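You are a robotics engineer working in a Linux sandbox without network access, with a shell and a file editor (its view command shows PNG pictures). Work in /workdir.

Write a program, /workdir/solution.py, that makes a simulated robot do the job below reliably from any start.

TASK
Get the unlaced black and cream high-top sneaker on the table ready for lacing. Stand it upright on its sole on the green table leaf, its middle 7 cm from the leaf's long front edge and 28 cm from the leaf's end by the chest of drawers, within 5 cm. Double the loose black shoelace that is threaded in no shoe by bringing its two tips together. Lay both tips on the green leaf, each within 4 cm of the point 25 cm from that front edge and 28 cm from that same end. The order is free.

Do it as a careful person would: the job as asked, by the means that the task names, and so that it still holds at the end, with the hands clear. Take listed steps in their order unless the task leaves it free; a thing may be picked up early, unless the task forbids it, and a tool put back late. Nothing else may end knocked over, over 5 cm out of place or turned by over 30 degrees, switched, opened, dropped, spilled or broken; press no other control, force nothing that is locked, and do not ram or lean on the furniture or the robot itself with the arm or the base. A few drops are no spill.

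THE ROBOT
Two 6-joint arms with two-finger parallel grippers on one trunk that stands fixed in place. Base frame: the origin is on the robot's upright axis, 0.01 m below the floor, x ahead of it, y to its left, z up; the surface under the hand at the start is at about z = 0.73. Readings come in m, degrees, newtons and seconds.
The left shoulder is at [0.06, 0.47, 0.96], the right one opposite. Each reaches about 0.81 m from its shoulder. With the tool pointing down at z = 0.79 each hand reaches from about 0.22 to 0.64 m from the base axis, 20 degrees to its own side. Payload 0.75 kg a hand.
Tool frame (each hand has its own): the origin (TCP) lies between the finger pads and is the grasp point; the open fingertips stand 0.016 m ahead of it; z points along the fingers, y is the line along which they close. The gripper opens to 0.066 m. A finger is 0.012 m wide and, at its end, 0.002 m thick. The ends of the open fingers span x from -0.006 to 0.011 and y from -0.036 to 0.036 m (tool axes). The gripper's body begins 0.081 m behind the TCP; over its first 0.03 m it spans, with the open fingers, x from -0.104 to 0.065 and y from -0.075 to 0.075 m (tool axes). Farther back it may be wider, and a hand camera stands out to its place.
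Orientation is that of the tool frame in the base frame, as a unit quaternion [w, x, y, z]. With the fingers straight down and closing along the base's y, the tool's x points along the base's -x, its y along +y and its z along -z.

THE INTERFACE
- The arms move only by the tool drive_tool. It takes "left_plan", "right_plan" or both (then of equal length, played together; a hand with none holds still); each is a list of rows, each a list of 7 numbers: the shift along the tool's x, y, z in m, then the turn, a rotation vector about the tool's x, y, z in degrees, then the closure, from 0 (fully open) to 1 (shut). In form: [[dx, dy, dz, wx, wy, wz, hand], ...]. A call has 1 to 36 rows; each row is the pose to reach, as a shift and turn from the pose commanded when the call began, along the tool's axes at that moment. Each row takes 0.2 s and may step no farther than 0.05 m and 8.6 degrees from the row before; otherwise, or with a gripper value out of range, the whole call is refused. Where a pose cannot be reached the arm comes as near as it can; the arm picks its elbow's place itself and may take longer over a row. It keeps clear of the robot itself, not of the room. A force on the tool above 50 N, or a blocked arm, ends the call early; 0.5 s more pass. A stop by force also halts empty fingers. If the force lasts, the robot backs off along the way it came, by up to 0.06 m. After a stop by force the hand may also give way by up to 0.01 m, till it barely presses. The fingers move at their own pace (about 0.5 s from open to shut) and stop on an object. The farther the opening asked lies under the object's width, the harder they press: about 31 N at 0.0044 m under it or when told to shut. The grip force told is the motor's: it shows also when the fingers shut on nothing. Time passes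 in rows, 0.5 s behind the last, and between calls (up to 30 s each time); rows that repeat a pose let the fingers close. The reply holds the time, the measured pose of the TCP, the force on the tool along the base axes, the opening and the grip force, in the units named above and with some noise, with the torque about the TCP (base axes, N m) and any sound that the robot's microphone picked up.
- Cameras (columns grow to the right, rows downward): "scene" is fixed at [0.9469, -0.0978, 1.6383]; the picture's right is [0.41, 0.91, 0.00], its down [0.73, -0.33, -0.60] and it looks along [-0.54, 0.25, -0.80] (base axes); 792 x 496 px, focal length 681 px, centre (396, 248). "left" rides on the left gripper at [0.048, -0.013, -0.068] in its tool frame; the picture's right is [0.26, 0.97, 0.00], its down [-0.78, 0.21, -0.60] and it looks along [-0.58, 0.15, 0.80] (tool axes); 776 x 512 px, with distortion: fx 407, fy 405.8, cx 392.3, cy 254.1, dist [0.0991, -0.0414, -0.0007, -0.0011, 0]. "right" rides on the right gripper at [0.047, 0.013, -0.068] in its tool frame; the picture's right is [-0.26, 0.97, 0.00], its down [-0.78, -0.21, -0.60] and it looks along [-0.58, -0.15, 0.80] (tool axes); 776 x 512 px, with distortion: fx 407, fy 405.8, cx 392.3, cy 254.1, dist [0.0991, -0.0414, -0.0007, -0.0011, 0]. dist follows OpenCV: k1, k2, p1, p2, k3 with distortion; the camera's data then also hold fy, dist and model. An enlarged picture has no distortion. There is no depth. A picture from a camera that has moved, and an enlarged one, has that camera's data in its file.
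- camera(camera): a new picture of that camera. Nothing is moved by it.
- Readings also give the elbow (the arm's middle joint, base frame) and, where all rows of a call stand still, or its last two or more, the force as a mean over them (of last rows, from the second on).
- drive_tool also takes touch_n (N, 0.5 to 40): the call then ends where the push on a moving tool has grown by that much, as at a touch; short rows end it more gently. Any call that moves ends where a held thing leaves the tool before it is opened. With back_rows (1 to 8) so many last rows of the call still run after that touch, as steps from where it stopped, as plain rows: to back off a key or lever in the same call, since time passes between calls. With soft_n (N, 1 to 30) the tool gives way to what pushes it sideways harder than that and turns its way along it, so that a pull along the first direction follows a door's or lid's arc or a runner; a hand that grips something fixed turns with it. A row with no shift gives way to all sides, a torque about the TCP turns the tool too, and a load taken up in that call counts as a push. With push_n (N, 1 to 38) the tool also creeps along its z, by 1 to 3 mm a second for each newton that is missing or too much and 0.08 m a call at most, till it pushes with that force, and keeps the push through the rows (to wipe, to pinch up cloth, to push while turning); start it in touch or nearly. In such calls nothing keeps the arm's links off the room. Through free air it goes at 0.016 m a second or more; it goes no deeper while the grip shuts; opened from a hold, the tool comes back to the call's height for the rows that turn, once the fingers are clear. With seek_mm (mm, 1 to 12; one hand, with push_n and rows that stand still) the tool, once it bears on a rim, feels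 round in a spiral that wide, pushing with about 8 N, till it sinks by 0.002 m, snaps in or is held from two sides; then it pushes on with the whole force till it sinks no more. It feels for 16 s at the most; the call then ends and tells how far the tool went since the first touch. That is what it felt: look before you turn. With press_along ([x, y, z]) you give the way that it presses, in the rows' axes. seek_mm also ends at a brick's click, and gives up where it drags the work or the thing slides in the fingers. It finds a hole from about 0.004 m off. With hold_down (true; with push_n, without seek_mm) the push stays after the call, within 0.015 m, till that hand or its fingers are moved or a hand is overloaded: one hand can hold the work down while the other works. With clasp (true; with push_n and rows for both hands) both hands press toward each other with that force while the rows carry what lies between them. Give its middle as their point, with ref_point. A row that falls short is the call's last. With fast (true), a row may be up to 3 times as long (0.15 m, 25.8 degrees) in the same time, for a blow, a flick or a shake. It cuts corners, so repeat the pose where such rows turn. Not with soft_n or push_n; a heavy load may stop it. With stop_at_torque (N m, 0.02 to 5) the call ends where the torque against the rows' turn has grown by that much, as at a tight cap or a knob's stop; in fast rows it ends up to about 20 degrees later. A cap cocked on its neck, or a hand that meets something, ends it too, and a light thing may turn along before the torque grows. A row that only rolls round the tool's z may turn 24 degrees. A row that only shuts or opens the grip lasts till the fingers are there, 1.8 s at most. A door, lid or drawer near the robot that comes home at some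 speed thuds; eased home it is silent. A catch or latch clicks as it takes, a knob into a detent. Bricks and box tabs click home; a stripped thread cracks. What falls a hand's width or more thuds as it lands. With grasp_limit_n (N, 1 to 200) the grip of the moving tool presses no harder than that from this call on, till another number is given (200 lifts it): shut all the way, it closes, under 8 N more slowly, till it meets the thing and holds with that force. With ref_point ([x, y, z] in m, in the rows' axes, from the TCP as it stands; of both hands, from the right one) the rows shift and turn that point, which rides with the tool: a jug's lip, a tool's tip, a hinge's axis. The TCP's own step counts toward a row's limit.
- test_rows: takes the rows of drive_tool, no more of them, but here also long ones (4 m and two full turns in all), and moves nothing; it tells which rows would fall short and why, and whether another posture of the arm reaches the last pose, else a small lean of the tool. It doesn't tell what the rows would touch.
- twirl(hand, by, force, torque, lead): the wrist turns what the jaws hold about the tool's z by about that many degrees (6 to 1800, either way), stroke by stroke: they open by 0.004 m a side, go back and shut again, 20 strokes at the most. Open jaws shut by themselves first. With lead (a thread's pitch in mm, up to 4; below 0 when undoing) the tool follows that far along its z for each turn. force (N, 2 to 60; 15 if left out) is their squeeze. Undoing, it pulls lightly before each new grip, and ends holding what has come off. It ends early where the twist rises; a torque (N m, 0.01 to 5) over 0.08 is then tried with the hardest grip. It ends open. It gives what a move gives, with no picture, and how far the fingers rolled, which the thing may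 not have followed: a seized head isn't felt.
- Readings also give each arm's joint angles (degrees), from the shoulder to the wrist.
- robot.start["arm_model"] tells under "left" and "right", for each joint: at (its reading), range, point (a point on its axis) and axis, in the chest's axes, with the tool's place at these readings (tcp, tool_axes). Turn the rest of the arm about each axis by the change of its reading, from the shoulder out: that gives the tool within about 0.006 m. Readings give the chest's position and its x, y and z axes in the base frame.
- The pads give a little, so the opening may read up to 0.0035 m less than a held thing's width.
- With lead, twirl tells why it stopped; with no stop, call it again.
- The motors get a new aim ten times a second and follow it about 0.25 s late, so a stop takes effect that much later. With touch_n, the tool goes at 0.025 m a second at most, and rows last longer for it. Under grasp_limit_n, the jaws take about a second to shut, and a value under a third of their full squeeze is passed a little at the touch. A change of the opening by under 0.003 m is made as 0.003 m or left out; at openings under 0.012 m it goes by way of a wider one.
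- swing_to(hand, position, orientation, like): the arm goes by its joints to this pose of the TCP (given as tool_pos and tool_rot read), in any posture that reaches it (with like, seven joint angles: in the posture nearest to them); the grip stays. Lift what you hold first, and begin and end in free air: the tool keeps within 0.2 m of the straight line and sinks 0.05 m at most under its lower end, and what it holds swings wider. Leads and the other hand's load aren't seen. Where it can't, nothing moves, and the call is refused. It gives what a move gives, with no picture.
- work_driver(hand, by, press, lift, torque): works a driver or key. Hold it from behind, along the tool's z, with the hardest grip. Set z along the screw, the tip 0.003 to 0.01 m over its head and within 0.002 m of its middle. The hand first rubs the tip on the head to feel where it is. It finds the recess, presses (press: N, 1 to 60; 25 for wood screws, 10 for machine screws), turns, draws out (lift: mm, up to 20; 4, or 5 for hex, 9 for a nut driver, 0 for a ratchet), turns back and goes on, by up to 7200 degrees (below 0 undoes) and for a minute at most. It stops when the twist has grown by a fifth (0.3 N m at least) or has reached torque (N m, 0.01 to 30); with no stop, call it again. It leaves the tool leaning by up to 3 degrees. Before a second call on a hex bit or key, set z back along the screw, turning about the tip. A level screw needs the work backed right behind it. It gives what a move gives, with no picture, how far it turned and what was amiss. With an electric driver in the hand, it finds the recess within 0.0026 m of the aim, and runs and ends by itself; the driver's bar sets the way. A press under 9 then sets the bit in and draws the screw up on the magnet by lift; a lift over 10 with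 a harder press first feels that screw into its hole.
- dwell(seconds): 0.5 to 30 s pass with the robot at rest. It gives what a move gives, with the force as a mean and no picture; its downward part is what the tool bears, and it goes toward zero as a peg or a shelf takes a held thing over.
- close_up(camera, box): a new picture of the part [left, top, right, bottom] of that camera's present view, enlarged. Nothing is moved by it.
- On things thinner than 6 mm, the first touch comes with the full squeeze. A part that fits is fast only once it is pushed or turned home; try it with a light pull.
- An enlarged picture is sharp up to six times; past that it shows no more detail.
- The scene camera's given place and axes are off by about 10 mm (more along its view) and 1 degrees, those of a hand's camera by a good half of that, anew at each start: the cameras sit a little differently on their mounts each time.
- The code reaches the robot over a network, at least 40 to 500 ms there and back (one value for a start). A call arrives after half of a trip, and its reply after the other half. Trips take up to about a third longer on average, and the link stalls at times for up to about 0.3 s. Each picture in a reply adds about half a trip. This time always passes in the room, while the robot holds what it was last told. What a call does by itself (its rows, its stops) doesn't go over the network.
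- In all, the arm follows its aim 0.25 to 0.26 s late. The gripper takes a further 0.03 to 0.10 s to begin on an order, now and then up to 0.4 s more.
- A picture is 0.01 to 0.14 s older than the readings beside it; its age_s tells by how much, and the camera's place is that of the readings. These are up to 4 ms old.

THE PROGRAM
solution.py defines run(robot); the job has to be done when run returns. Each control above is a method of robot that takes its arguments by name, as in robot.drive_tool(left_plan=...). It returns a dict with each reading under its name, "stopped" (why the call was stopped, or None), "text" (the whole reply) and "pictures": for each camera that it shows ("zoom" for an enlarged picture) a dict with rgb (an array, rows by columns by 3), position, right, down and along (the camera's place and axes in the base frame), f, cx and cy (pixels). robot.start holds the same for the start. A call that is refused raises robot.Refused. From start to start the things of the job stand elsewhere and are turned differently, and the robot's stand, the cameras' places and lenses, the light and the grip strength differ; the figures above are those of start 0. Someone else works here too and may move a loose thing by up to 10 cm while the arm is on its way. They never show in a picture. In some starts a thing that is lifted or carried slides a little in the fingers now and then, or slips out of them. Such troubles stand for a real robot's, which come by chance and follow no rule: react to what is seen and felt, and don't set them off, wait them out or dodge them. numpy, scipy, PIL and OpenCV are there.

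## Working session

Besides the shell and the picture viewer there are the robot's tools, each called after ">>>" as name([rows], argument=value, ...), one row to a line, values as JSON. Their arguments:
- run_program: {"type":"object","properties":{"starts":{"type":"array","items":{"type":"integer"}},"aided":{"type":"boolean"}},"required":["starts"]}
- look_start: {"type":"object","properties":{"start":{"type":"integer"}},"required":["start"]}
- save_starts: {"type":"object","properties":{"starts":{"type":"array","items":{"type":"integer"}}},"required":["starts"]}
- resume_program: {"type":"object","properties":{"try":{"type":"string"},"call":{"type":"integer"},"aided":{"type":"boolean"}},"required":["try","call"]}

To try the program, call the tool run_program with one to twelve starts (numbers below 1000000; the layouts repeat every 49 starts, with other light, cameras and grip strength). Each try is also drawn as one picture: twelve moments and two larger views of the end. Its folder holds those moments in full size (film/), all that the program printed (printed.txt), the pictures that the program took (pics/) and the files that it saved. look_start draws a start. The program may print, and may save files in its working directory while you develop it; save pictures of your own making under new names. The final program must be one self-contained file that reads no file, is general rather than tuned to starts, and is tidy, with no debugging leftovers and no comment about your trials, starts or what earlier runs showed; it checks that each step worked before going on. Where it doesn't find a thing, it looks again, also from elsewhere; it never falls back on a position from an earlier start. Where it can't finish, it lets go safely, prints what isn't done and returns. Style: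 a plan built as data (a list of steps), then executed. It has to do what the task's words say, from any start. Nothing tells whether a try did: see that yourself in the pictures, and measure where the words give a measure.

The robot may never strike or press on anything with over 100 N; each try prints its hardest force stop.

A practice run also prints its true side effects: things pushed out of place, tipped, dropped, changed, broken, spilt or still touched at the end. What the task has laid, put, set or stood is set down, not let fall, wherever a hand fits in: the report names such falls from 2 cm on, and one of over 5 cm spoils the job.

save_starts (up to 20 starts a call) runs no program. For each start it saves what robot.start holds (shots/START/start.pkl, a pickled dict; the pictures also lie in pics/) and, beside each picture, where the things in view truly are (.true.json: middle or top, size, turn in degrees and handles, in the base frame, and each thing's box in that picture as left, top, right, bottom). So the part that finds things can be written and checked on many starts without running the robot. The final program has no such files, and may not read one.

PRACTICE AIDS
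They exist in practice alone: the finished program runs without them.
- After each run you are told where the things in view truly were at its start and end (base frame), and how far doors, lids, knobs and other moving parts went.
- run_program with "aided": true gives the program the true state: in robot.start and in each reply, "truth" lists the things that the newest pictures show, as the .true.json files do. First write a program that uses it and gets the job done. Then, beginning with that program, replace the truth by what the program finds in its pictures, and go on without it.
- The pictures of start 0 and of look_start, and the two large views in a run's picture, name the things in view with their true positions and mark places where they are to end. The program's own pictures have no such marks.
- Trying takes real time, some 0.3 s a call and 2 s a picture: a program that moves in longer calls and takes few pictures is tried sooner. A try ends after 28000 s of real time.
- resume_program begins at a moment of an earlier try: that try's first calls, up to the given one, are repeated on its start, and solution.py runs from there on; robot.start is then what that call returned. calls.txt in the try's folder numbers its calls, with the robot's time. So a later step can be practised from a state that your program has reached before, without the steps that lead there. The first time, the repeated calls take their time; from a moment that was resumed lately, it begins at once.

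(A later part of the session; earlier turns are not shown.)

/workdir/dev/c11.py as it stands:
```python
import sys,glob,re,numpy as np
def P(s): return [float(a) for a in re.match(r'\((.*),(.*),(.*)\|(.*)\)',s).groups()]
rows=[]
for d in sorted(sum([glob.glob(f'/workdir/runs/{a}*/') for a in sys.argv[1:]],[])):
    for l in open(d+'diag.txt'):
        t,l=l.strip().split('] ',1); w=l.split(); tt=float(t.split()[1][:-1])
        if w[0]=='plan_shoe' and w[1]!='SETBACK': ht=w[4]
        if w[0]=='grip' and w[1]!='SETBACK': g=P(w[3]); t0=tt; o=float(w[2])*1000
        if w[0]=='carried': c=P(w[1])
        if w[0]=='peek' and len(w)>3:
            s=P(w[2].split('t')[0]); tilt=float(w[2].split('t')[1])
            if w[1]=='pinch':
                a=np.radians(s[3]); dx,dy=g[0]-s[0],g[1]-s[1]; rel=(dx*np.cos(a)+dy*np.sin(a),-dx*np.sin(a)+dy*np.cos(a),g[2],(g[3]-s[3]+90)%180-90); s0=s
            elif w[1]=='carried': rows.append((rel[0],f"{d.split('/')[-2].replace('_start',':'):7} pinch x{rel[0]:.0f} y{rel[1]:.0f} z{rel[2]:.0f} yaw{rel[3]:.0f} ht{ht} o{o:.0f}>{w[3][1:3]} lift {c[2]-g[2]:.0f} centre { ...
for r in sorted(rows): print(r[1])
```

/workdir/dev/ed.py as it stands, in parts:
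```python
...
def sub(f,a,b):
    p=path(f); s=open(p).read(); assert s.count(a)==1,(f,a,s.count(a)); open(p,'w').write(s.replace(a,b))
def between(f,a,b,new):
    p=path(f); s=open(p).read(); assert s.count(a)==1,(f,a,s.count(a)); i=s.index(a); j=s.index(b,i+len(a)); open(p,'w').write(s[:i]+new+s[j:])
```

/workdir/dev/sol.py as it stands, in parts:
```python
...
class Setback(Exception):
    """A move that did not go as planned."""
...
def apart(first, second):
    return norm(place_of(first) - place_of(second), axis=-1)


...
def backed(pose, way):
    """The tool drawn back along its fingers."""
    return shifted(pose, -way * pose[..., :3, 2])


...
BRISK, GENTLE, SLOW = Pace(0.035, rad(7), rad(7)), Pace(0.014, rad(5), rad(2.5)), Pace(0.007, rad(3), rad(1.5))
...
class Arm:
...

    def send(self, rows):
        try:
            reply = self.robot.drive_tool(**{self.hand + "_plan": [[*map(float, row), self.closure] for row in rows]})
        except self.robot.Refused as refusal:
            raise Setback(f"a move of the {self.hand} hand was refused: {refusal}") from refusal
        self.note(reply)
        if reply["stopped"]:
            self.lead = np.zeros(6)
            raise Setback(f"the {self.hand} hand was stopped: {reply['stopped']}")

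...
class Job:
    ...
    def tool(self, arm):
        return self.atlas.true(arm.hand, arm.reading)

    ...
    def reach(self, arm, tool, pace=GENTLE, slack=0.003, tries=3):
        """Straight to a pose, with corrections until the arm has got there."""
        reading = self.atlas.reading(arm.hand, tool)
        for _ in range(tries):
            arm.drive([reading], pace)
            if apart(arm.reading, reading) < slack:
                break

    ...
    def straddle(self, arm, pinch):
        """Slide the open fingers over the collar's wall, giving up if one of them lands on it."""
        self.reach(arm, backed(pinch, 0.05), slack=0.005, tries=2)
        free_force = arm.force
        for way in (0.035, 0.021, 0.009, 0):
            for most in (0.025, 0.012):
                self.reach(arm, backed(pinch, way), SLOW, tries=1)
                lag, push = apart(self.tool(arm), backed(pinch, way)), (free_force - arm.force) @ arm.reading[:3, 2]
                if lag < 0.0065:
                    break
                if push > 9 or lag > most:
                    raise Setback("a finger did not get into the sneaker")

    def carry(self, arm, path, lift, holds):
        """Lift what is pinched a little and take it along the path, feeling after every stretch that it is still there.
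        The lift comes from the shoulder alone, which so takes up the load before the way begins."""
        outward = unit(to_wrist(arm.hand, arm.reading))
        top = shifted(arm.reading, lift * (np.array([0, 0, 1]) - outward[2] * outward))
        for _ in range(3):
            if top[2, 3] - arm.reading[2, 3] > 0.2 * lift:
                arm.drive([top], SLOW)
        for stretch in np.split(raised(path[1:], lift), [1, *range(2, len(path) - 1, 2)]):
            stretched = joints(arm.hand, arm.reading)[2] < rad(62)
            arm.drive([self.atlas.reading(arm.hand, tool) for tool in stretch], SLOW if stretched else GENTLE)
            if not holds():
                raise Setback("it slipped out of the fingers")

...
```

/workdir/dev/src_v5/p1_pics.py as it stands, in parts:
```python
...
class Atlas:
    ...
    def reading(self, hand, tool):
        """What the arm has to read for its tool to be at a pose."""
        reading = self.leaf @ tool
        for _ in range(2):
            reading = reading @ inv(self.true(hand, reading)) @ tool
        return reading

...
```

```bash
cd /workdir/dev; cat > /tmp/e.py <<'E'
from ed import *
between('p6','''        free_force = arm.force
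        for way in (0.035''','    def carry(','''        friction = max(arm.push(), 5)
        for way in (0.035, 0.021, 0.009, 0):
            for most in (0.025, 0.012):
                self.reach(arm, backed(pinch, way), SLOW, tries=1)
                lag = apart(self.tool(arm), backed(pinch, way))
                if lag < 0.0065:
                    break
                if lag > most or arm.push() > friction + 9:
                    raise Setback("a finger did not get into the sneaker")

''')
sub('p5','''    def send(self, rows):''','''    def push(self):
        """The force against the fingertips."""
        return -self.force @ self.reading[:3, 2]

    def send(self, rows):''')
E
PYTHONPATH=. python3 /tmp/e.py; python3 build.py; python3 c11.py 029 030; grep -h "peek flex" ../runs/029*/diag.txt ../runs/030*/diag.txt | awk '{print $6}' | sed 's/.*,\([0-9]*\)|.*)t/\1 t/' | tr '\n' ';'; cat ../src/p1_pics.py ../src/p2_things.py
```

```text
029:16  pinch x-132 y2 z113 yaw88 ht5 o21>21 lift 28 centre 35 tilt 3 15s
030:7010 pinch x-124 y3 z112 yaw-89 ht5 o28>27 lift 31 centre 32 tilt 1 14s
029:34  pinch x-123 y-4 z112 yaw-87 ht5 o25>24 lift 31 centre 34 tilt 2 13s
029:37  pinch x-122 y-9 z112 yaw-89 ht5 o27>25 lift 32 centre 40 tilt 4 12s
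030:37  pinch x-122 y-6 z112 yaw89 ht5 o26>23 lift 32 centre 42 tilt 6 13s
030:6026 pinch x-121 y-9 z113 yaw-86 ht5 o23>20 lift 31 centre 39 tilt 5 14s
030:11042 pinch x-121 y-4 z114 yaw-89 ht5 o22>19 lift 30 centre 39 tilt 6 14s
030:8040 pinch x-118 y-12 z113 yaw-87 ht13 o30>29 lift 34 centre 36 tilt 3 15s
029:44  pinch x-118 y-8 z116 yaw-90 ht12 o30>24 lift 28 centre 44 tilt 9 13s
029:31  pinch x-117 y3 z116 yaw-89 ht12 o27>21 lift 27 centre 43 tilt 8 14s
029:30  pinch x-117 y2 z116 yaw86 ht5 o32>24 lift 28 centre 34 tilt 6 15s
030:1030 pinch x-115 y4 z114 yaw87 ht5 o28>23 lift 29 centre 35 tilt 5 17s
029:43  pinch x-115 y6 z113 yaw88 ht13 o28>27 lift 29 centre 31 tilt 2 15s
030:9023 pinch x-115 y-0 z112 yaw-86 ht5 o27>27 lift 32 centre 35 tilt 2 12s
030:3013 pinch x-114 y-15 z117 yaw-88 ht12 o32>26 lift 27 centre 38 tilt 6 15s
030:5045 pinch x-113 y-0 z114 yaw87 ht5 o25>23 lift 29 centre 30 tilt 2 23s
029:38  pinch x-113 y-16 z119 yaw-89 ht18 o33>26 lift 25 centre 23 tilt 4 17s
029:46  pinch x-96 y-33 z122 yaw-16 ht24 o14>14 lift 28 centre 22 tilt 3 24s
030:2011 pinch x-81 y-35 z121 yaw-2 ht8 o12>11 lift 35 centre 28 tilt 5 19s
030:10006 pinch x-81 y-43 z122 yaw5 ht8 o12>13 lift 32 centre 10 tilt 7 24s
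029:40  pinch x-77 y26 z121 yaw4 ht8 o11>10 lift 38 centre 39 tilt 5 22s
029:39  pinch x-74 y-32 z125 yaw-3 ht30 o14>13 lift 36 centre 35 tilt 1 16s
030:4053 pinch x-71 y29 z120 yaw-6 ht8 o11>9. lift 30 centre 29 tilt 4 24s
029:42  pinch x-70 y32 z120 yaw-8 ht13 o11>10 lift 26 centre 16 tilt 10 20s
108 t2;79 t2;96 t11;85 t9;92 t10;77 t1;106 t4;88 t11;87 t5;76 t1;108 t3;77 t2;110 t1;80 t2;100 t4;80 t5;96 t11;87 t12;98 t5;75 t0;108 t7;83 t8;104 t1;78 t3;108 t3;81 t5;108 t1;77 t1;106 t0;78 t1;# ---------------------------------------------------------------- pictures

def blur(image, sigma):
    return cv2.GaussianBlur(image, (0, 0), sigma)


def sample(image, pixels, outside=0.0):
    """The image's values at any array of (column, row) places."""
    flat = np.asarray(pixels, np.float32).reshape(-1, 2)
    padded = np.vstack([flat, np.zeros((1024 - len(flat) % 1024, 2), np.float32)]).reshape(-1, 1024, 2)
    values = cv2.remap(image, padded, None, cv2.INTER_LINEAR, borderValue=outside)
    return values.ravel()[:len(flat)].reshape(np.shape(pixels)[:-1])


def camera_pose(picture):
    axes = np.array([picture["right"], picture["down"], picture["along"]], float).T
    return frame(Rotation.from_matrix(axes).as_matrix(), picture["position"])


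class Lens:
    def __init__(self, picture):
        self.focal = np.array([picture["f"], picture.get("fy", picture["f"])])
        self.centre = np.array([picture["cx"], picture["cy"]])
        self.distortion = np.array(picture.get("dist", np.zeros(5)), float)
        self.shape = picture["rgb"].shape[:2]

    def pixels(self, points):
        depth = np.maximum(points[..., 2], 1e-3)
        x, y = points[..., 0] / depth, points[..., 1] / depth
        k1, k2, p1, p2, k3 = self.distortion
        r = np.minimum(x * x + y * y, 1.5)
        return np.stack([x * k + 2 * p1 * x * y + p2 * (r + 2 * x * x),
                         y * k + 2 * p2 * x * y + p1 * (r + 2 * y * y)], -1) * self.focal + self.centre

    def rays(self, pixels):
        if not len(pixels):
            return np.zeros((0, 3))
        plain = (np.asarray(pixels, float) - self.centre) / self.focal
        xy = cv2.undistortPoints(plain.reshape(-1, 1, 2), np.eye(3), self.distortion).reshape(-1, 2)
        return np.c_[xy, np.ones(len(xy))]


def finger_outlines(opening):
    """The edges of both fingers as the hand's camera sees them, in the tool's frame."""
    back = np.linspace(0, 0.045, 12)[:, None]
    edge = np.vstack([[0.0086, 0, FINGERTIP] + back[::-1] * [0.251, 0.292, -1],
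                      [-0.0012, 0, FINGERTIP] + back * [-0.272, 0.051, -1]]) + [0, opening / 2, 0]
    return np.array([edge * [1, -1, 1], edge])


def finger_mask(lens, mount, opening):
    mask = np.zeros(lens.shape, np.uint8)
    for side, outline in zip((-1, 1), finger_outlines(opening)):
        q = lens.pixels(apply(inv(mount), outline))
        beyond = [q[-1] + 600 * unit(q[-1] - q[-2]), [lens.centre[0] + side * 1500, 1500], q[0] + 600 * unit(q[0] - q[1])]
        cv2.fillPoly(mask, [np.vstack([q, beyond]).round().astype(np.int32)], 1)
    return mask


class View:
    """A hand's picture, sorted into green, bright and black by measures that shadows and exposure leave alone."""

    def __init__(self, picture, mount, opening=OPEN):
        self.lens, self.pose = Lens(picture), None
        fingers = finger_mask(self.lens, mount, opening)
        self.free = cv2.dilate(fingers, cv2.getStructuringElement(cv2.MORPH_ELLIPSE, (15, 15))) == 0
        rgb = blur(picture["rgb"].astype(np.float32), 0.7)
        tint = np.log(rgb + 4) - np.log(rgb[..., :1] + 4)
        tint -= np.median(tint[fingers > 0], axis=0)
        light = rgb.mean(2)
        leaf = (blur(tint[..., 1], 2) > 0.12) & self.free & (light < 140)
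        if leaf.sum() > 25000:
            level, shade = np.median(light[leaf]), np.median(tint[..., 1][leaf])
        else:
            level, shade = np.percentile(light[self.free], 97) / 4.2, 0.28
        self.light = light / np.float32(level)
        self.green = tint[..., 1] / np.float32(shade)
        self.yellow = -tint[..., 2]
        self.bright = np.clip((self.light - 1.2) / 1.2, 0, 1)
        self.black = np.clip(1 - np.clip(self.green, 0, 1) - self.bright, 0, 1)

    def pixels(self, points):
        return self.lens.pixels(apply(inv(self.pose), points.reshape(-1, 3))).reshape(points.shape[:-1] + (2,))

    def known(self, image):
        """The image with nan where the fingers hide the room."""
        return np.where(self.free, image, np.nan).astype(np.float32)


def fit_mount(pictures, mount):
    """The camera's true place on its hand, from where the open fingers show."""
    views = [View(picture, mount) for picture in pictures]
    room, lens, outlines = np.mean([1 - view.black for view in views], 0), views[0].lens, finger_outlines(OPEN)

    def contrast(offset, image, gap):
        q = lens.pixels((outlines - place_of(mount) - offset[..., None, None, :]) @ mount[:3, :3])
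        middle, way = (q[..., 1:, :] + q[..., :-1, :]) / 2, unit(np.diff(q, axis=-2))
        out = gap * way[..., ::-1] * [1, -1] * np.array([1, -1])[:, None, None]
        step = sample(image, middle + out, np.nan) - sample(image, middle - out, np.nan)
        step = np.nan_to_num(np.minimum(step, 0.5))
        return step.sum((-1, -2)) + 3 * step[..., step.shape[-1] // 2].sum(-1)

    offsets = vec(*grid(*[np.linspace(-0.016, 0.016, 25)] * 3))
    offset = offsets[contrast(offsets, blur(room, 3), 6).argmax()]
    for sigma, gap in ((2.5, 4), (1.2, 2)):
        image = blur(room, sigma)
        offset = polish(lambda d: -contrast(d, image, gap), offset, 0.0007)
    return shifted(mount, offset)


# ---------------------------------------------------------------- the leaf

# The green top's front, back and end borders: a point on each, its way with the green to the right, and its normal.
BORDER_POINT = np.array([[0.006, 0, 0], [0.294, 0, 0], [0, 0.001, 0]])
BORDER_WAY = np.array([[0, 1, 0], [0, -1, 0], [-1, 0, 0]])
BORDER_NORMAL = np.array([[1, 0, 0], [1, 0, 0], [0, 1, 0]])


def border_rays(view):
    """Rays through the places where green meets the light rim, and rays a little farther along that border."""
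    edges = cv2.Canny(np.clip(np.sqrt(view.light) * 100, 0, 255).astype(np.uint8), 30, 60, L2gradient=True) > 0
    rows, columns = np.nonzero(edges & view.free)
    smooth, green, q = blur(view.light, 1.5), blur(view.green, 1.5), vec(columns, rows)
    out = unit(vec(cv2.Sobel(smooth, -1, 1, 0)[rows, columns], cv2.Sobel(smooth, -1, 0, 1)[rows, columns]))
    inner, outer = q - 5 * out, q + 3 * out
    good = ((sample(green, inner) > 0.5) & (sample(view.light, inner) < 1.7) & (sample(view.light, outer) > 1.8)
            & (sample(green, outer) < 0.5) & (sample(view.yellow, outer) < 0.12))
    every = max(1, good.sum() // 500)
    q, out = q[good][::every], out[good][::every]
    return view.lens.rays(q), view.lens.rays(q + 3 * out[:, ::-1] * [-1, 1])


def on_table(camera, rays):
    ways = rays @ camera[:3, :3].T
    return place_of(camera) - ways * camera[2, 3] / np.minimum(ways[:, 2:], -0.05)


def border_kinds(camera, rays, further, cosine):
    """Which border each piece runs along (-1 for none), and how far beside it it lies."""
    points = on_table(camera, rays)
    agreement = unit(on_table(camera, further) - points) @ BORDER_WAY.T
    kind = np.where(agreement.max(1) > cosine, agreement.argmax(1), -1)
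    return kind, ((points - BORDER_POINT[kind]) * BORDER_NORMAL[kind]).sum(1)


def rough_leaf(cameras, borders, height=0.72):
    """The leaf's pose in the base frame to a few centimetres, by a vote of its borders; None if it is not seen."""
    best, bins = (0, None), np.arange(-1, 1, 0.005)
    for yaw in rad(np.arange(-70, 71, 2)):
        leaf = planar(0, 0, yaw, height)
        kind, beside = np.hstack([border_kinds(inv(leaf) @ camera, *rays, 0.99) for camera, rays in zip(cameras, borders)])
        votes = [np.convolve(np.histogram(beside[which], bins)[0], np.bartlett(19), "same")
                 for which in ((kind == 0) | (kind == 1), kind == 2)]
        score = sum(np.sqrt(vote.max()) for vote in votes)
        if score > best[0] and min(vote.max() for vote in votes) > 30:
            best = score, leaf @ planar(*[bins[vote.argmax()] for vote in votes], 0)
    return best[1]


def off_border(camera, rays, kind):
    """The rays' angles (milliradians) off the borders that they should meet."""
    normal = np.cross(BORDER_POINT[kind] - place_of(camera), BORDER_WAY[kind]) @ camera[:3, :3]
    return 1000 * (normal * rays).sum(1) / norm(normal[:, :2], axis=1)


def straight_part(rays):
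    """Two rays that stand for the longest straight run among many, and how many lie in that run."""
    xy = rays[:, :2]
    first, second = np.random.default_rng(0).integers(len(xy), size=(2, 200))
    normal = unit(xy[first] - xy[second])[:, ::-1] * [-1, 1]
    near = (abs(normal @ xy.T - (normal * xy[first]).sum(1)[:, None]) < 0.003) & (first != second)[:, None]
    run = xy[near[near.sum(1).argmax()]]
    way = np.linalg.svd(run - run.mean(0), full_matrices=False)[2][0]
    return np.c_[run.mean(0) + np.outer([-1, 1], way) * (run @ way).std(), [1, 1]], len(run)


class Atlas:
    """Where the leaf stands and by how much each arm's joints are off their readings, learnt from borders and touches."""
    JOINT_ERROR = rad([0.4, 0.4, 0.5, 2, 1.5, 3])
    PASSING_ERROR = np.r_[rad([0.1, 0.12, 0.15, 0.4, 0.4, 0.6]), [0.001] * 3]

    def __init__(self, leaf):
        self.prior = self.state = np.r_[place_of(leaf), yaw_of(leaf), np.zeros(12)]
        self.spread = np.r_[0.03, 0.03, 0.012, 0.06, self.JOINT_ERROR, self.JOINT_ERROR]
        self.covariance, self.findings = np.diag(self.spread ** 2), []

    @property
    def leaf(self):
        return planar(*self.state[[0, 1, 3, 2]])

    @classmethod
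    def locator(cls, hand, reading):
        """The tool's true pose at a reading, as a function of the state and of that moment's own errors."""
        twists, first = joint_twists(hand, reading), 4 + 6 * HANDS.index(hand)

        def locate(state, passing=np.zeros(9)):
            passing = passing * cls.PASSING_ERROR
            error = (state[first:first + 6] + passing[:6]) @ twists
            tool = frame(turn(error[:3]) @ reading[:3, :3], place_of(reading) + error[3:] + passing[6:])
            return inv(planar(*state[[0, 1, 3, 2]])) @ tool
        return locate

    def true(self, hand, reading):
        return self.locator(hand, reading)(self.state)

    def reading(self, hand, tool):
        """What the arm has to read for its tool to be at a pose."""
        reading = self.leaf @ tool
        for _ in range(2):
            reading = reading @ inv(self.true(hand, reading)) @ tool
        return reading

    def learn(self, locate, misfit):
        """Take in a measurement: a misfit of the tool's pose, in standard deviations. Gives that pose as a function."""
        slope = jacobian(lambda passing: misfit(locate(self.state, passing)), np.zeros(9), 1e-3)[1]
        noise = slope @ slope.T + np.eye(len(slope))
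        weight = inv(np.linalg.cholesky(noise))
        self.findings.append(lambda state: weight @ misfit(locate(state)))
        for _ in range(2):
            value, change = jacobian(lambda state: np.concatenate(
                [(state - self.prior) / self.spread] + [finding(state) for finding in self.findings]), self.state)
            self.covariance = inv(change.T @ change)
            self.state = self.state - self.covariance @ change.T @ value
        return lambda: locate(self.state, -slope.T @ np.linalg.solve(noise, misfit(locate(self.state))))

    def learn_borders(self, locate, mount, rays, further):
        """Take in the borders that a picture shows. Gives the tool's pose at that picture as a function."""
        kind, _ = border_kinds(locate(self.state) @ mount, rays, further, 0.95)
        off, change = jacobian(lambda state: off_border(locate(state) @ mount, rays, kind), self.state)
        likely = off ** 2 < 3.5 ** 2 * (((change @ self.covariance) * change).sum(1) + 100)
        lines = []
        for border in range(3):
            chosen = likely & (kind == border)
            if chosen.sum() >= 20:
                ends, count = straight_part(rays[chosen])
                if count >= 20 and norm(ends[0] - ends[1]) > 0.04:
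                    lines += [(end, border, 1 + 7.5 / np.sqrt(count)) for end in ends]
        if not lines:
            return lambda: locate(self.state)
        ends, borders, errors = map(np.array, zip(*lines))
        return self.learn(locate, lambda tool: off_border(tool @ mount, ends, borders) / errors)


# ---------------------------------------------------------------- the sneaker

# Its cross sections in its own frame (x toward the toe, from its middle): half width, height, middle and squareness.
SHOE_X, SHOE_WIDTH, SHOE_HEIGHT, SHOE_MIDDLE = 0.001 * np.array([
    [-144, -138, -131, -122, -105, -80, -55, -35, -15, 10, 35, 60, 90, 120, 137, 144],
    [2, 21, 28, 34, 40, 42, 40, 39, 40, 46, 51, 54, 51, 38, 22, 2],
    [25, 84, 134, 145, 151, 151, 147, 139, 122, 92, 77, 65, 56, 50, 40, 25],
    [0, 0, -1, -1, -1, -1, 1, 3, 4, 4, 3, 0, -2, -3, -3, -3]])
SHOE_POWER = [2.6, 2.3, 2, 3, 6.6, 12, 10, 4.3, 2.8, 2.4, 2.6, 2.6, 2.4, 2.6, 2.6, 2.6]
SHOE_BOXES = [((first, -width, 0), (last, width, height)) for first, last, width, height in 0.001 * np.array(
    [[-144, -125, 32, 145], [-125, -25, 44, 150], [-25, 5, 44, 125], [5, 50, 52, 98], [50, 115, 52, 68], [115, 144, 38, 52]])]
COLLAR, RIM = planar(-0.08, -0.001, 0), np.array([0.044, 0.032])
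Skin = namedtuple("Skin", "points areas cream")


def shoe_section(x):
    return [np.interp(x, SHOE_X, column) for column in (SHOE_WIDTH, SHOE_HEIGHT, SHOE_MIDDLE, SHOE_POWER)]


def in_shoe(points):
    x, y, z = np.moveaxis(points, -1, 0)
    width, height, middle, power = shoe_section(x)
    return abs((y - middle) / width) ** power + abs(z / height) ** power < 1


def evenly(curve, count):
    """Points at equal distances along a curve."""
    way = np.r_[0, np.cumsum(norm(np.diff(curve, axis=0), axis=1))]
    return vec(*[np.interp(np.linspace(0, way[-1], count), way, column) for column in curve.T])


def shoe_skin(step):
    """Points on the sneaker, their outward normals scaled by area, and which of them are cream."""
    cos, sin = np.cos(np.linspace(0, np.pi, 90)), np.sin(np.linspace(0, np.pi, 90))
    mesh = []
    for x in evenly(vec(SHOE_X, SHOE_WIDTH), int(0.36 / step))[:, 0]:
        width, height, middle, power = shoe_section(x)
        radius = (abs(cos) ** power + abs(sin) ** power) ** (-1 / power)
        mesh.append(evenly(vec(x, middle + width * radius * cos, height * radius * sin), int(0.3 / step)))
    mesh = np.array(mesh)
    points = ((mesh[1:, 1:] + mesh[:-1, 1:] + mesh[1:, :-1] + mesh[:-1, :-1]) / 4).reshape(-1, 3)
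    areas = np.cross(mesh[:-1, 1:] - mesh[1:, :-1], mesh[1:, 1:] - mesh[:-1, :-1]).reshape(-1, 3) / 2
    x, _, z = points.T
    side = (x > -0.088) & (x < 0.02) & (z < np.interp(x, [-0.088, -0.045, 0.02], [0.096, 0.101, 0.068]))
    cap = (x > 0.069) & (x < 0.128) & (z > 0.044)
    return Skin(points, areas, (z < 0.033) | side | cap)


COARSE_SKIN, FINE_SKIN = shoe_skin(0.02), shoe_skin(0.005)


def unhidden(view, shoe):
    """The skin without what the sneaker itself hides from a view."""
    points = FINE_SKIN.points
    sight = unit(apply(inv(shoe), place_of(view.pose)) - points) * np.linspace(0.03, 0.18, 6)[:, None, None]
    shown = ~in_shoe(points + 0.003 * unit(FINE_SKIN.areas) + sight).any(0)
    return Skin(*[part[shown] for part in FINE_SKIN])


def shoe_match(view, images, poses, skin):
    """The solid angle in which a view agrees with the sneaker at each pose, less that in which it does not; and that seen."""
    towards = apply(inv(poses), place_of(view.pose)[None]) - skin.points
    facing = np.maximum((towards * skin.areas).sum(-1), 0) / norm(towards, axis=-1) ** 3
    pixels = view.pixels(apply(poses, skin.points))
    agreement = np.empty(facing.shape, np.float32)
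    for image, part in zip(images, (~skin.cream, skin.cream)):
        agreement[..., part] = sample(image, pixels[..., part, :], np.nan)
    return np.nansum(facing * agreement, -1), (facing * ~skin.cream * np.isfinite(agreement)).sum(-1)


def shoe_images(view, sigma):
    black = view.black * np.clip(1.5 - view.yellow / 0.15, 0, 1)
    not_cream = np.clip(black + np.clip(view.green, 0, 1), 0, 1)
    return [view.known(blur(image, sigma)) for image in (np.minimum(3 * black - 1, 1), -not_cream)]


def find_shoe(views, xs, ys, yaws, expected=None):
    """The upright sneaker's pose among these places, how well it fits (1 at best), and the solid angle seen of its black.
    What the views leave open is settled by the expected pose."""
    def total(images, poses, skins):
        return np.sum([shoe_match(view, pair, poses, skin) for view, pair, skin in zip(views, images, skins)], 0)

    def merit(images, poses, skins):
        score = total(images, poses, skins)[0]
        if expected is None:
            return score
        off = apart(poses, expected) ** 2 + apart(poses @ COLLAR, expected @ COLLAR) ** 2
        return score * (1 - 0.3 * off / (off + 0.03 ** 2))

    places = vec(*grid(xs, ys, yaws))
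    rough, sharp = [[shoe_images(view, sigma / view.pose[2, 3]) for view in views] for sigma in (2.2, 0.8)]
    scores = np.concatenate([merit(rough, planar(*part.T), [COARSE_SKIN] * len(views))
                             for part in np.array_split(places, 1 + len(places) // 2000)])
    fits = []
    for _ in range(3):
        fit = places[scores.argmax()]
        scores[(norm(places[:, :2] - fit[:2], axis=1) < 0.03) & (abs(wrap(places[:, 2] - fit[2])) < 0.6)] = -np.inf
        for step in (0.008, 0.003):
            skins = [unhidden(view, planar(*fit)) for view in views]
            fit = polish(lambda p: -merit(sharp, planar(*p), skins), fit, step * np.array([1, 1, 10]))
        fits.append((merit(sharp, planar(*fit), skins), *total(sharp, planar(*fit), skins), fit))
    _, score, seen, fit = max(fits, key=lambda entry: entry[0])
    return planar(*fit), score / max(seen, 1e-3), seen
```

>>> run_program(starts=[4900,9805,14706,19608,24509,29411,34312,39213,44114,49015,53918,58821], aided=true)

```text
start 4900: the program ran to its end; ended at 275 s after 147 calls; force stops 0; side effects: hightop was dropped, not set down; high-top sneaker was let fall 6 cm into its place; picture: runs/031_start4900/film.png
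truly, at the start (base frame, m): high-top sneaker middle [0.531, 0.126, 0.805], turned -8.0 degrees; table front leaf top [0.327, 0.387, 0.73], turned -86.0 degrees; lace tip middle [0.468, 0.337, 0.731], turned 79.0 degrees; lace tip middle [0.487, -0.075, 0.731], turned 134.0 degrees; left-foot high-top tongue middle [0.534, 0.125, 0.818], turned to -0.6 degrees (shut -14.0, open 5.0); brass wire brush middle [0.606, 0.428, 0.743], turned 15.0 degrees; brass wire brush middle [0.611, 0.41, 0.734], turned 12.0 degrees; shoelace middle [0.682, 0.176, 0.731]; steel wire brush middle [0.607, 0.445, 0.734], turned 14.0 degrees; scrubbing brush middle [0.602, 0.471, 0.747], turned 13.0 degrees; toothbrush middle [0.576, 0.516, 0.768], turned 14.0 degrees
truly, at the end (base frame, m): high-top sneaker middle [0.275, 0.055, 0.805], turned -86.0 degrees; table front leaf top [0.327, 0.387, 0.73], turned -86.0 degrees; lace tip middle [0.456, 0.089, 0.731], turned 179.0 degrees; lace tip middle [0.453, 0.07, 0.731], turned 87.0 degrees
truly, parts that move: left-foot high-top tongue turns from -14 (shut) to 5 (open) degrees: -0.6 at the start, -5 to -0.6 on the way, -5 at the end
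lay the other tip beside it: the left hand was stopped: stop
Done.

start 9805: the program ran to its end; ended at 361 s after 175 calls; force stops 0; side effects: none; picture: runs/031_start9805/film.png
truly, at the start (base frame, m): high-top sneaker middle [0.459, 0.001, 0.787], turned -176.0 degrees; table front leaf top [0.33, 0.351, 0.711], turned -93.0 degrees; lace tip middle [0.382, -0.184, 0.713], turned 105.0 degrees; left-foot high-top tongue middle [0.455, 0.001, 0.8], turned to -0.6 degrees (shut -14.0, open 5.0); shoelace middle [0.623, 0.076, 0.713]; brass wire brush middle [0.614, 0.338, 0.716], turned 5.0 degrees; brass wire brush middle [0.611, 0.356, 0.725], turned 8.0 degrees; steel wire brush middle [0.615, 0.372, 0.716], turned 7.0 degrees; scrubbing brush middle [0.613, 0.399, 0.729], turned 6.0 degrees; toothbrush middle [0.593, 0.447, 0.75], turned 7.0 degrees; tin lid middle [0.712, -0.049, 0.717], turned -93.0 degrees; shoe wax tin middle [0.72, 0.033, 0.72], turned -83.0 degrees; tin lid middle [0.729, -0.187, 0.726], turned -113.0 degrees; shoe wax tin middle [0.729, -0.187, 0.72], turned -113.0 degrees; plastic tub middle [0.62, 0.483, 0.734], turned -89.0 degrees
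truly, at the end (base frame, m): high-top sneaker middle [0.234, 0.039, 0.787], turned 94.0 degrees; table front leaf top [0.33, 0.351, 0.711], turned -93.0 degrees; lace tip middle [0.413, 0.03, 0.713], turned -162.0 degrees; lace tip middle [0.42, 0.016, 0.713], turned 52.0 degrees
truly, parts that move: left-foot high-top tongue turns from -14 (shut) to 5 (open) degrees: -0.6 at the start, -1.5 to -0.6 on the way, -1.5 at the end
Done.

start 14706: the program ran to its end; ended at 338 s after 203 calls; force stops 0; side effects: none; picture: runs/031_start14706/film.png
truly, at the start (base frame, m): high-top sneaker middle [0.544, -0.109, 0.796], turned -99.0 degrees; table front leaf top [0.318, 0.322, 0.721], turned -94.0 degrees; lace tip middle [0.454, 0.212, 0.722], turned 116.0 degrees; lace tip middle [0.376, -0.173, 0.722], turned 94.0 degrees; left-foot high-top tongue middle [0.543, -0.112, 0.809], turned to -0.6 degrees (shut -14.0, open 5.0); shoelace middle [0.612, 0.068, 0.722]; brass wire brush middle [0.602, 0.304, 0.725], turned 4.0 degrees; brass wire brush middle [0.599, 0.322, 0.734], turned 7.0 degrees
truly, at the end (base frame, m): high-top sneaker middle [0.237, 0.006, 0.796], turned -93.0 degrees; table front leaf top [0.318, 0.322, 0.721], turned -94.0 degrees; lace tip middle [0.392, 0.01, 0.722], turned -178.0 degrees; lace tip middle [0.398, -0.003, 0.722], turned 28.0 degrees
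truly, parts that move: left-foot high-top tongue turns from -14 (shut) to 5 (open) degrees: -0.6 at the start, -1.9 to -0.6 on the way, -1.9 at the end
Done.

start 19608: the program ran to its end; ended at 333 s after 185 calls; force stops 0; side effects: none; picture: runs/031_start19608/film.png
truly, at the start (base frame, m): high-top sneaker middle [0.507, -0.004, 0.796], turned 87.0 degrees; table front leaf top [0.314, 0.338, 0.721], turned -88.0 degrees; lace tip middle [0.361, 0.318, 0.722], turned 169.0 degrees; lace tip middle [0.392, -0.139, 0.722], turned 91.0 degrees; left-foot high-top tongue middle [0.507, 0.0, 0.809], turned to -0.6 degrees (shut -14.0, open 5.0); brass wire brush middle [0.594, 0.368, 0.734], turned 13.0 degrees; brass wire brush middle [0.598, 0.35, 0.725], turned 10.0 degrees; shoelace middle [0.631, 0.101, 0.722]; steel wire brush middle [0.595, 0.384, 0.725], turned 12.0 degrees; scrubbing brush middle [0.591, 0.41, 0.738], turned 11.0 degrees; toothbrush middle [0.567, 0.456, 0.759], turned 12.0 degrees
truly, at the end (base frame, m): high-top sneaker middle [0.24, -0.002, 0.796], turned 99.0 degrees; table front leaf top [0.314, 0.338, 0.721], turned -88.0 degrees; lace tip middle [0.42, 0.026, 0.722], turned -133.0 degrees; lace tip middle [0.432, 0.016, 0.722], turned 58.0 degrees
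truly, parts that move: left-foot high-top tongue turns from -14 (shut) to 5 (open) degrees: -0.6 at the start, -2.5 to -0.6 on the way, -2.5 at the end
lay one lace tip at its place: the aglet is not between the 
Done.

start 24509: the program ran to its end; ended at 373 s after 210 calls; force stops 0; side effects: none; picture: runs/031_start24509/film.png
truly, at the start (base frame, m): high-top sneaker middle [0.552, -0.092, 0.8], turned -59.0 degrees; table front leaf top [0.356, 0.382, 0.724], turned -92.0 degrees; lace tip middle [0.366, -0.14, 0.726], turned -49.0 degrees; left-foot high-top tongue middle [0.554, -0.095, 0.813], turned to -0.6 degrees (shut -14.0, open 5.0); brass wire brush middle [0.637, 0.393, 0.738], turned 9.0 degrees; scrubbing brush middle [0.638, 0.435, 0.742], turned 7.0 degrees; brass wire brush middle [0.64, 0.374, 0.729], turned 6.0 degrees; toothbrush middle [0.617, 0.483, 0.763], turned 8.0 degrees; steel wire brush middle [0.64, 0.409, 0.729], turned 8.0 degrees; plastic tub middle [0.644, 0.52, 0.747], turned -88.0 degrees; shoelace middle [0.624, 0.146, 0.726]; plastic tub middle [0.823, 0.409, 0.747], turned -87.0 degrees
truly, at the end (base frame, m): high-top sneaker middle [0.26, 0.072, 0.8], turned -98.0 degrees; table front leaf top [0.356, 0.382, 0.724], turned -92.0 degrees; lace tip middle [0.453, 0.049, 0.726], turned -55.0 degrees; lace tip middle [0.437, 0.04, 0.726], turned 173.0 degrees
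truly, parts that move: left-foot high-top tongue turns from -14 (shut) to 5 (open) degrees: -0.6 at the start, -1.6 to -0.6 on the way, -1.6 at the end
Done.

start 29411: the program ran to its end; ended at 353 s after 175 calls; force stops 0; side effects: none; picture: runs/031_start29411/film.png
truly, at the start (base frame, m): high-top sneaker middle [0.555, -0.014, 0.797], turned -172.0 degrees; table front leaf top [0.349, 0.353, 0.722], turned -86.0 degrees; lace tip middle [0.485, 0.228, 0.723], turned 127.0 degrees; lace tip middle [0.521, -0.118, 0.723], turned 173.0 degrees; left-foot high-top tongue middle [0.552, -0.014, 0.81], turned to -0.6 degrees (shut -14.0, open 5.0)
truly, at the end (base frame, m): high-top sneaker middle [0.295, 0.027, 0.797], turned -90.0 degrees; table front leaf top [0.349, 0.353, 0.722], turned -86.0 degrees; lace tip middle [0.466, 0.048, 0.723], turned 179.0 degrees; lace tip middle [0.466, 0.031, 0.723], turned 158.0 degrees
truly, parts that move: left-foot high-top tongue turns from -14 (shut) to 5 (open) degrees: -0.6 at the start, -5.1 to -0.6 on the way, -4.1 at the end
Done.

start 34312: the program ran to its end; ended at 329 s after 173 calls; force stops 0; side effects: none; picture: runs/031_start34312/film.png
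truly, at the start (base frame, m): high-top sneaker middle [0.518, 0.032, 0.804], turned -129.0 degrees; table front leaf top [0.373, 0.333, 0.728], turned -91.0 degrees; lace tip middle [0.403, 0.327, 0.73], turned 34.0 degrees; lace tip middle [0.475, -0.187, 0.73], turned 173.0 degrees; left-foot high-top tongue middle [0.515, 0.03, 0.817], turned to -0.6 degrees (shut -14.0, open 5.0); shoelace middle [0.664, 0.105, 0.73]; tin lid middle [0.767, -0.054, 0.734], turned -91.0 degrees
truly, at the end (base frame, m): high-top sneaker middle [0.295, 0.01, 0.804], turned 83.0 degrees; table front leaf top [0.373, 0.333, 0.728], turned -91.0 degrees; lace tip middle [0.479, 0.029, 0.73], turned 148.0 degrees; lace tip middle [0.468, 0.008, 0.73], turned 112.0 degrees
truly, parts that move: left-foot high-top tongue turns from -14 (shut) to 5 (open) degrees: -0.6 at the start, -1.6 to -0.6 on the way, -1.6 at the end
Done.

start 39213: the program ran to its end; ended at 241 s after 138 calls; force stops 0; side effects: none; picture: runs/031_start39213/film.png
truly, at the start (base frame, m): high-top sneaker middle [0.568, -0.056, 0.796], turned 54.0 degrees; table front leaf top [0.388, 0.318, 0.72], turned -95.0 degrees; lace tip middle [0.496, 0.237, 0.721], turned 103.0 degrees; lace tip middle [0.456, -0.229, 0.721], turned -69.0 degrees; left-foot high-top tongue middle [0.57, -0.053, 0.809], turned to -0.6 degrees (shut -14.0, open 5.0); shoelace middle [0.688, 0.05, 0.722]; brass wire brush middle [0.671, 0.295, 0.724], turned 3.0 degrees; brass wire brush middle [0.669, 0.313, 0.733], turned 6.0 degrees; steel wire brush middle [0.673, 0.329, 0.724], turned 5.0 degrees; scrubbing brush middle [0.672, 0.356, 0.737], turned 4.0 degrees; toothbrush middle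 [0.654, 0.404, 0.759], turned 5.0 degrees; shoe wax tin middle [0.766, -0.013, 0.728], turned -85.0 degrees
truly, at the end (base frame, m): high-top sneaker middle [0.294, 0.004, 0.796], turned 81.0 degrees; table front leaf top [0.388, 0.318, 0.72], turned -95.0 degrees; lace tip middle [0.462, 0.006, 0.721], turned -158.0 degrees; lace tip middle [0.463, -0.014, 0.721], turned 173.0 degrees
truly, parts that move: left-foot high-top tongue turns from -14 (shut) to 5 (open) degrees: -0.6 at the start, -1.1 to -0.6 on the way, -1.1 at the end
Done.

start 44114: the program ran to its end; ended at 260 s after 140 calls; force stops 0; side effects: none; picture: runs/031_start44114/film.png
truly, at the start (base frame, m): high-top sneaker middle [0.558, 0.067, 0.805], turned -18.0 degrees; table front leaf top [0.394, 0.373, 0.729], turned -93.0 degrees; lace tip middle [0.49, 0.189, 0.731], turned -75.0 degrees; lace tip middle [0.483, -0.176, 0.731], turned -8.0 degrees; left-foot high-top tongue middle [0.561, 0.066, 0.818], turned to -0.5 degrees (shut -14.0, open 5.0)
truly, at the end (base frame, m): high-top sneaker middle [0.3, 0.055, 0.805], turned -97.0 degrees; table front leaf top [0.394, 0.373, 0.729], turned -93.0 degrees; lace tip middle [0.465, 0.053, 0.731], turned -72.0 degrees; lace tip middle [0.476, 0.044, 0.731], turned -112.0 degrees
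truly, parts that move: left-foot high-top tongue turns from -14 (shut) to 5 (open) degrees: -0.5 at the start, -1.4 to -0.5 on the way, -1.4 at the end
Done.

start 49015: the program ran to its end; ended at 274 s after 141 calls; force stops 0; side effects: none; picture: runs/031_start49015/film.png
truly, at the start (base frame, m): high-top sneaker middle [0.575, -0.157, 0.803], turned 92.0 degrees; table front leaf top [0.335, 0.334, 0.727], turned -86.0 degrees; lace tip middle [0.479, -0.21, 0.729], turned 180.0 degrees; brass wire brush middle [0.614, 0.372, 0.741], turned 14.0 degrees; brass wire brush middle [0.618, 0.354, 0.732], turned 12.0 degrees; shoelace middle [0.656, 0.11, 0.729]; steel wire brush middle [0.615, 0.388, 0.732], turned 13.0 degrees; scrubbing brush middle [0.61, 0.414, 0.745], turned 13.0 degrees; left-foot high-top tongue middle [0.575, -0.153, 0.816], turned to -0.5 degrees (shut -14.0, open 5.0); toothbrush middle [0.585, 0.459, 0.766], turned 13.0 degrees; plastic tub middle [0.608, 0.499, 0.75], turned -83.0 degrees; shoe wax tin middle [0.759, 0.064, 0.736], turned -76.0 degrees
truly, at the end (base frame, m): high-top sneaker middle [0.308, 0.009, 0.803], turned 83.0 degrees; table front leaf top [0.335, 0.334, 0.727], turned -86.0 degrees; lace tip middle [0.469, 0.025, 0.729], turned 170.0 degrees; lace tip middle [0.454, 0.018, 0.729], turned 128.0 degrees
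truly, parts that move: left-foot high-top tongue turns from -14 (shut) to 5 (open) degrees: -0.5 at the start, -1.2 to -0.5 on the way, -1.2 at the end; shoe dryer door turns from 0 (shut) to 110 (open) degrees: 0 at the start, 0 to 0 on the way, 0 at the end
Done.

start 53918: the program ran to its end; ended at 299 s after 174 calls; force stops 0; side effects: none; picture: runs/031_start53918/film.png
truly, at the start (base frame, m): high-top sneaker middle [0.558, -0.047, 0.803], turned 120.0 degrees; table front leaf top [0.391, 0.273, 0.728], turned -95.0 degrees; lace tip middle [0.488, 0.167, 0.729], turned -170.0 degrees; lace tip middle [0.422, -0.204, 0.729], turned -153.0 degrees; left-foot high-top tongue middle [0.556, -0.044, 0.816], turned to -0.6 degrees (shut -14.0, open 5.0); shoelace middle [0.696, 0.01, 0.729]; tin lid middle [0.76, -0.139, 0.733], turned -95.0 degrees
truly, at the end (base frame, m): high-top sneaker middle [0.28, -0.029, 0.803], turned -103.0 degrees; table front leaf top [0.391, 0.273, 0.728], turned -95.0 degrees; lace tip middle [0.467, -0.048, 0.729], turned -127.0 degrees; lace tip middle [0.457, -0.067, 0.729], turned 145.0 degrees
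truly, parts that move: left-foot high-top tongue turns from -14 (shut) to 5 (open) degrees: -0.6 at the start, -2.9 to -0.6 on the way, -0.7 at the end
Done.

start 58821: the program ran to its end; ended at 818 s after 313 calls; force stops 0; side effects: hightop tipped; picture: runs/031_start58821/film.png
truly, at the start (base frame, m): high-top sneaker middle [0.5, 0.032, 0.8], turned -85.0 degrees; table front leaf top [0.308, 0.345, 0.724], turned -91.0 degrees; lace tip middle [0.433, 0.18, 0.726], turned -141.0 degrees; lace tip middle [0.428, -0.236, 0.726], turned -163.0 degrees; left-foot high-top tongue middle [0.5, 0.029, 0.813], turned to -0.6 degrees (shut -14.0, open 5.0); tin lid middle [0.721, -0.182, 0.739], turned -111.0 degrees; shoe wax tin middle [0.721, -0.182, 0.733], turned -111.0 degrees; tin lid middle [0.7, -0.044, 0.73], turned -91.0 degrees; shoelace middle [0.642, 0.087, 0.726]
truly, at the end (base frame, m): high-top sneaker middle [0.329, 0.028, 0.772], turned -74.0 degrees; table front leaf top [0.308, 0.345, 0.724], turned -91.0 degrees; lace tip middle [0.433, 0.18, 0.726], turned -141.0 degrees; lace tip middle [0.428, -0.236, 0.726], turned -163.0 degrees
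truly, parts that move: left-foot high-top tongue turns from -14 (shut) to 5 (open) degrees: -0.6 at the start, -2.6 to 2.6 on the way, 2.6 at the end; carton lid turns from 0 (shut) to 150 (open) degrees: -0 at the start, -0 to -0 on the way, -0 at the end; shoe dryer door turns from 0 (shut) to 110 (open) degrees: 0 at the start, 0 to 0 on the way, 0 at the end
stand the sneaker at its place: the left hand was stopped: s
stand the sneaker at its place: the sneaker is not to be see
stand the sneaker at its place: the sneaker is not to be see
stand the sneaker at its place: the sneaker is not to be see
stand the sneaker at its place: the sneaker is not to be see
stand the sneaker at its place: the sneaker is not to be see
stand the sneaker at its place: the sneaker is not to be see
stand the sneaker at its place: the sneaker is not to be see
Not done: stand the sneaker at its place; lay one lace tip a
```

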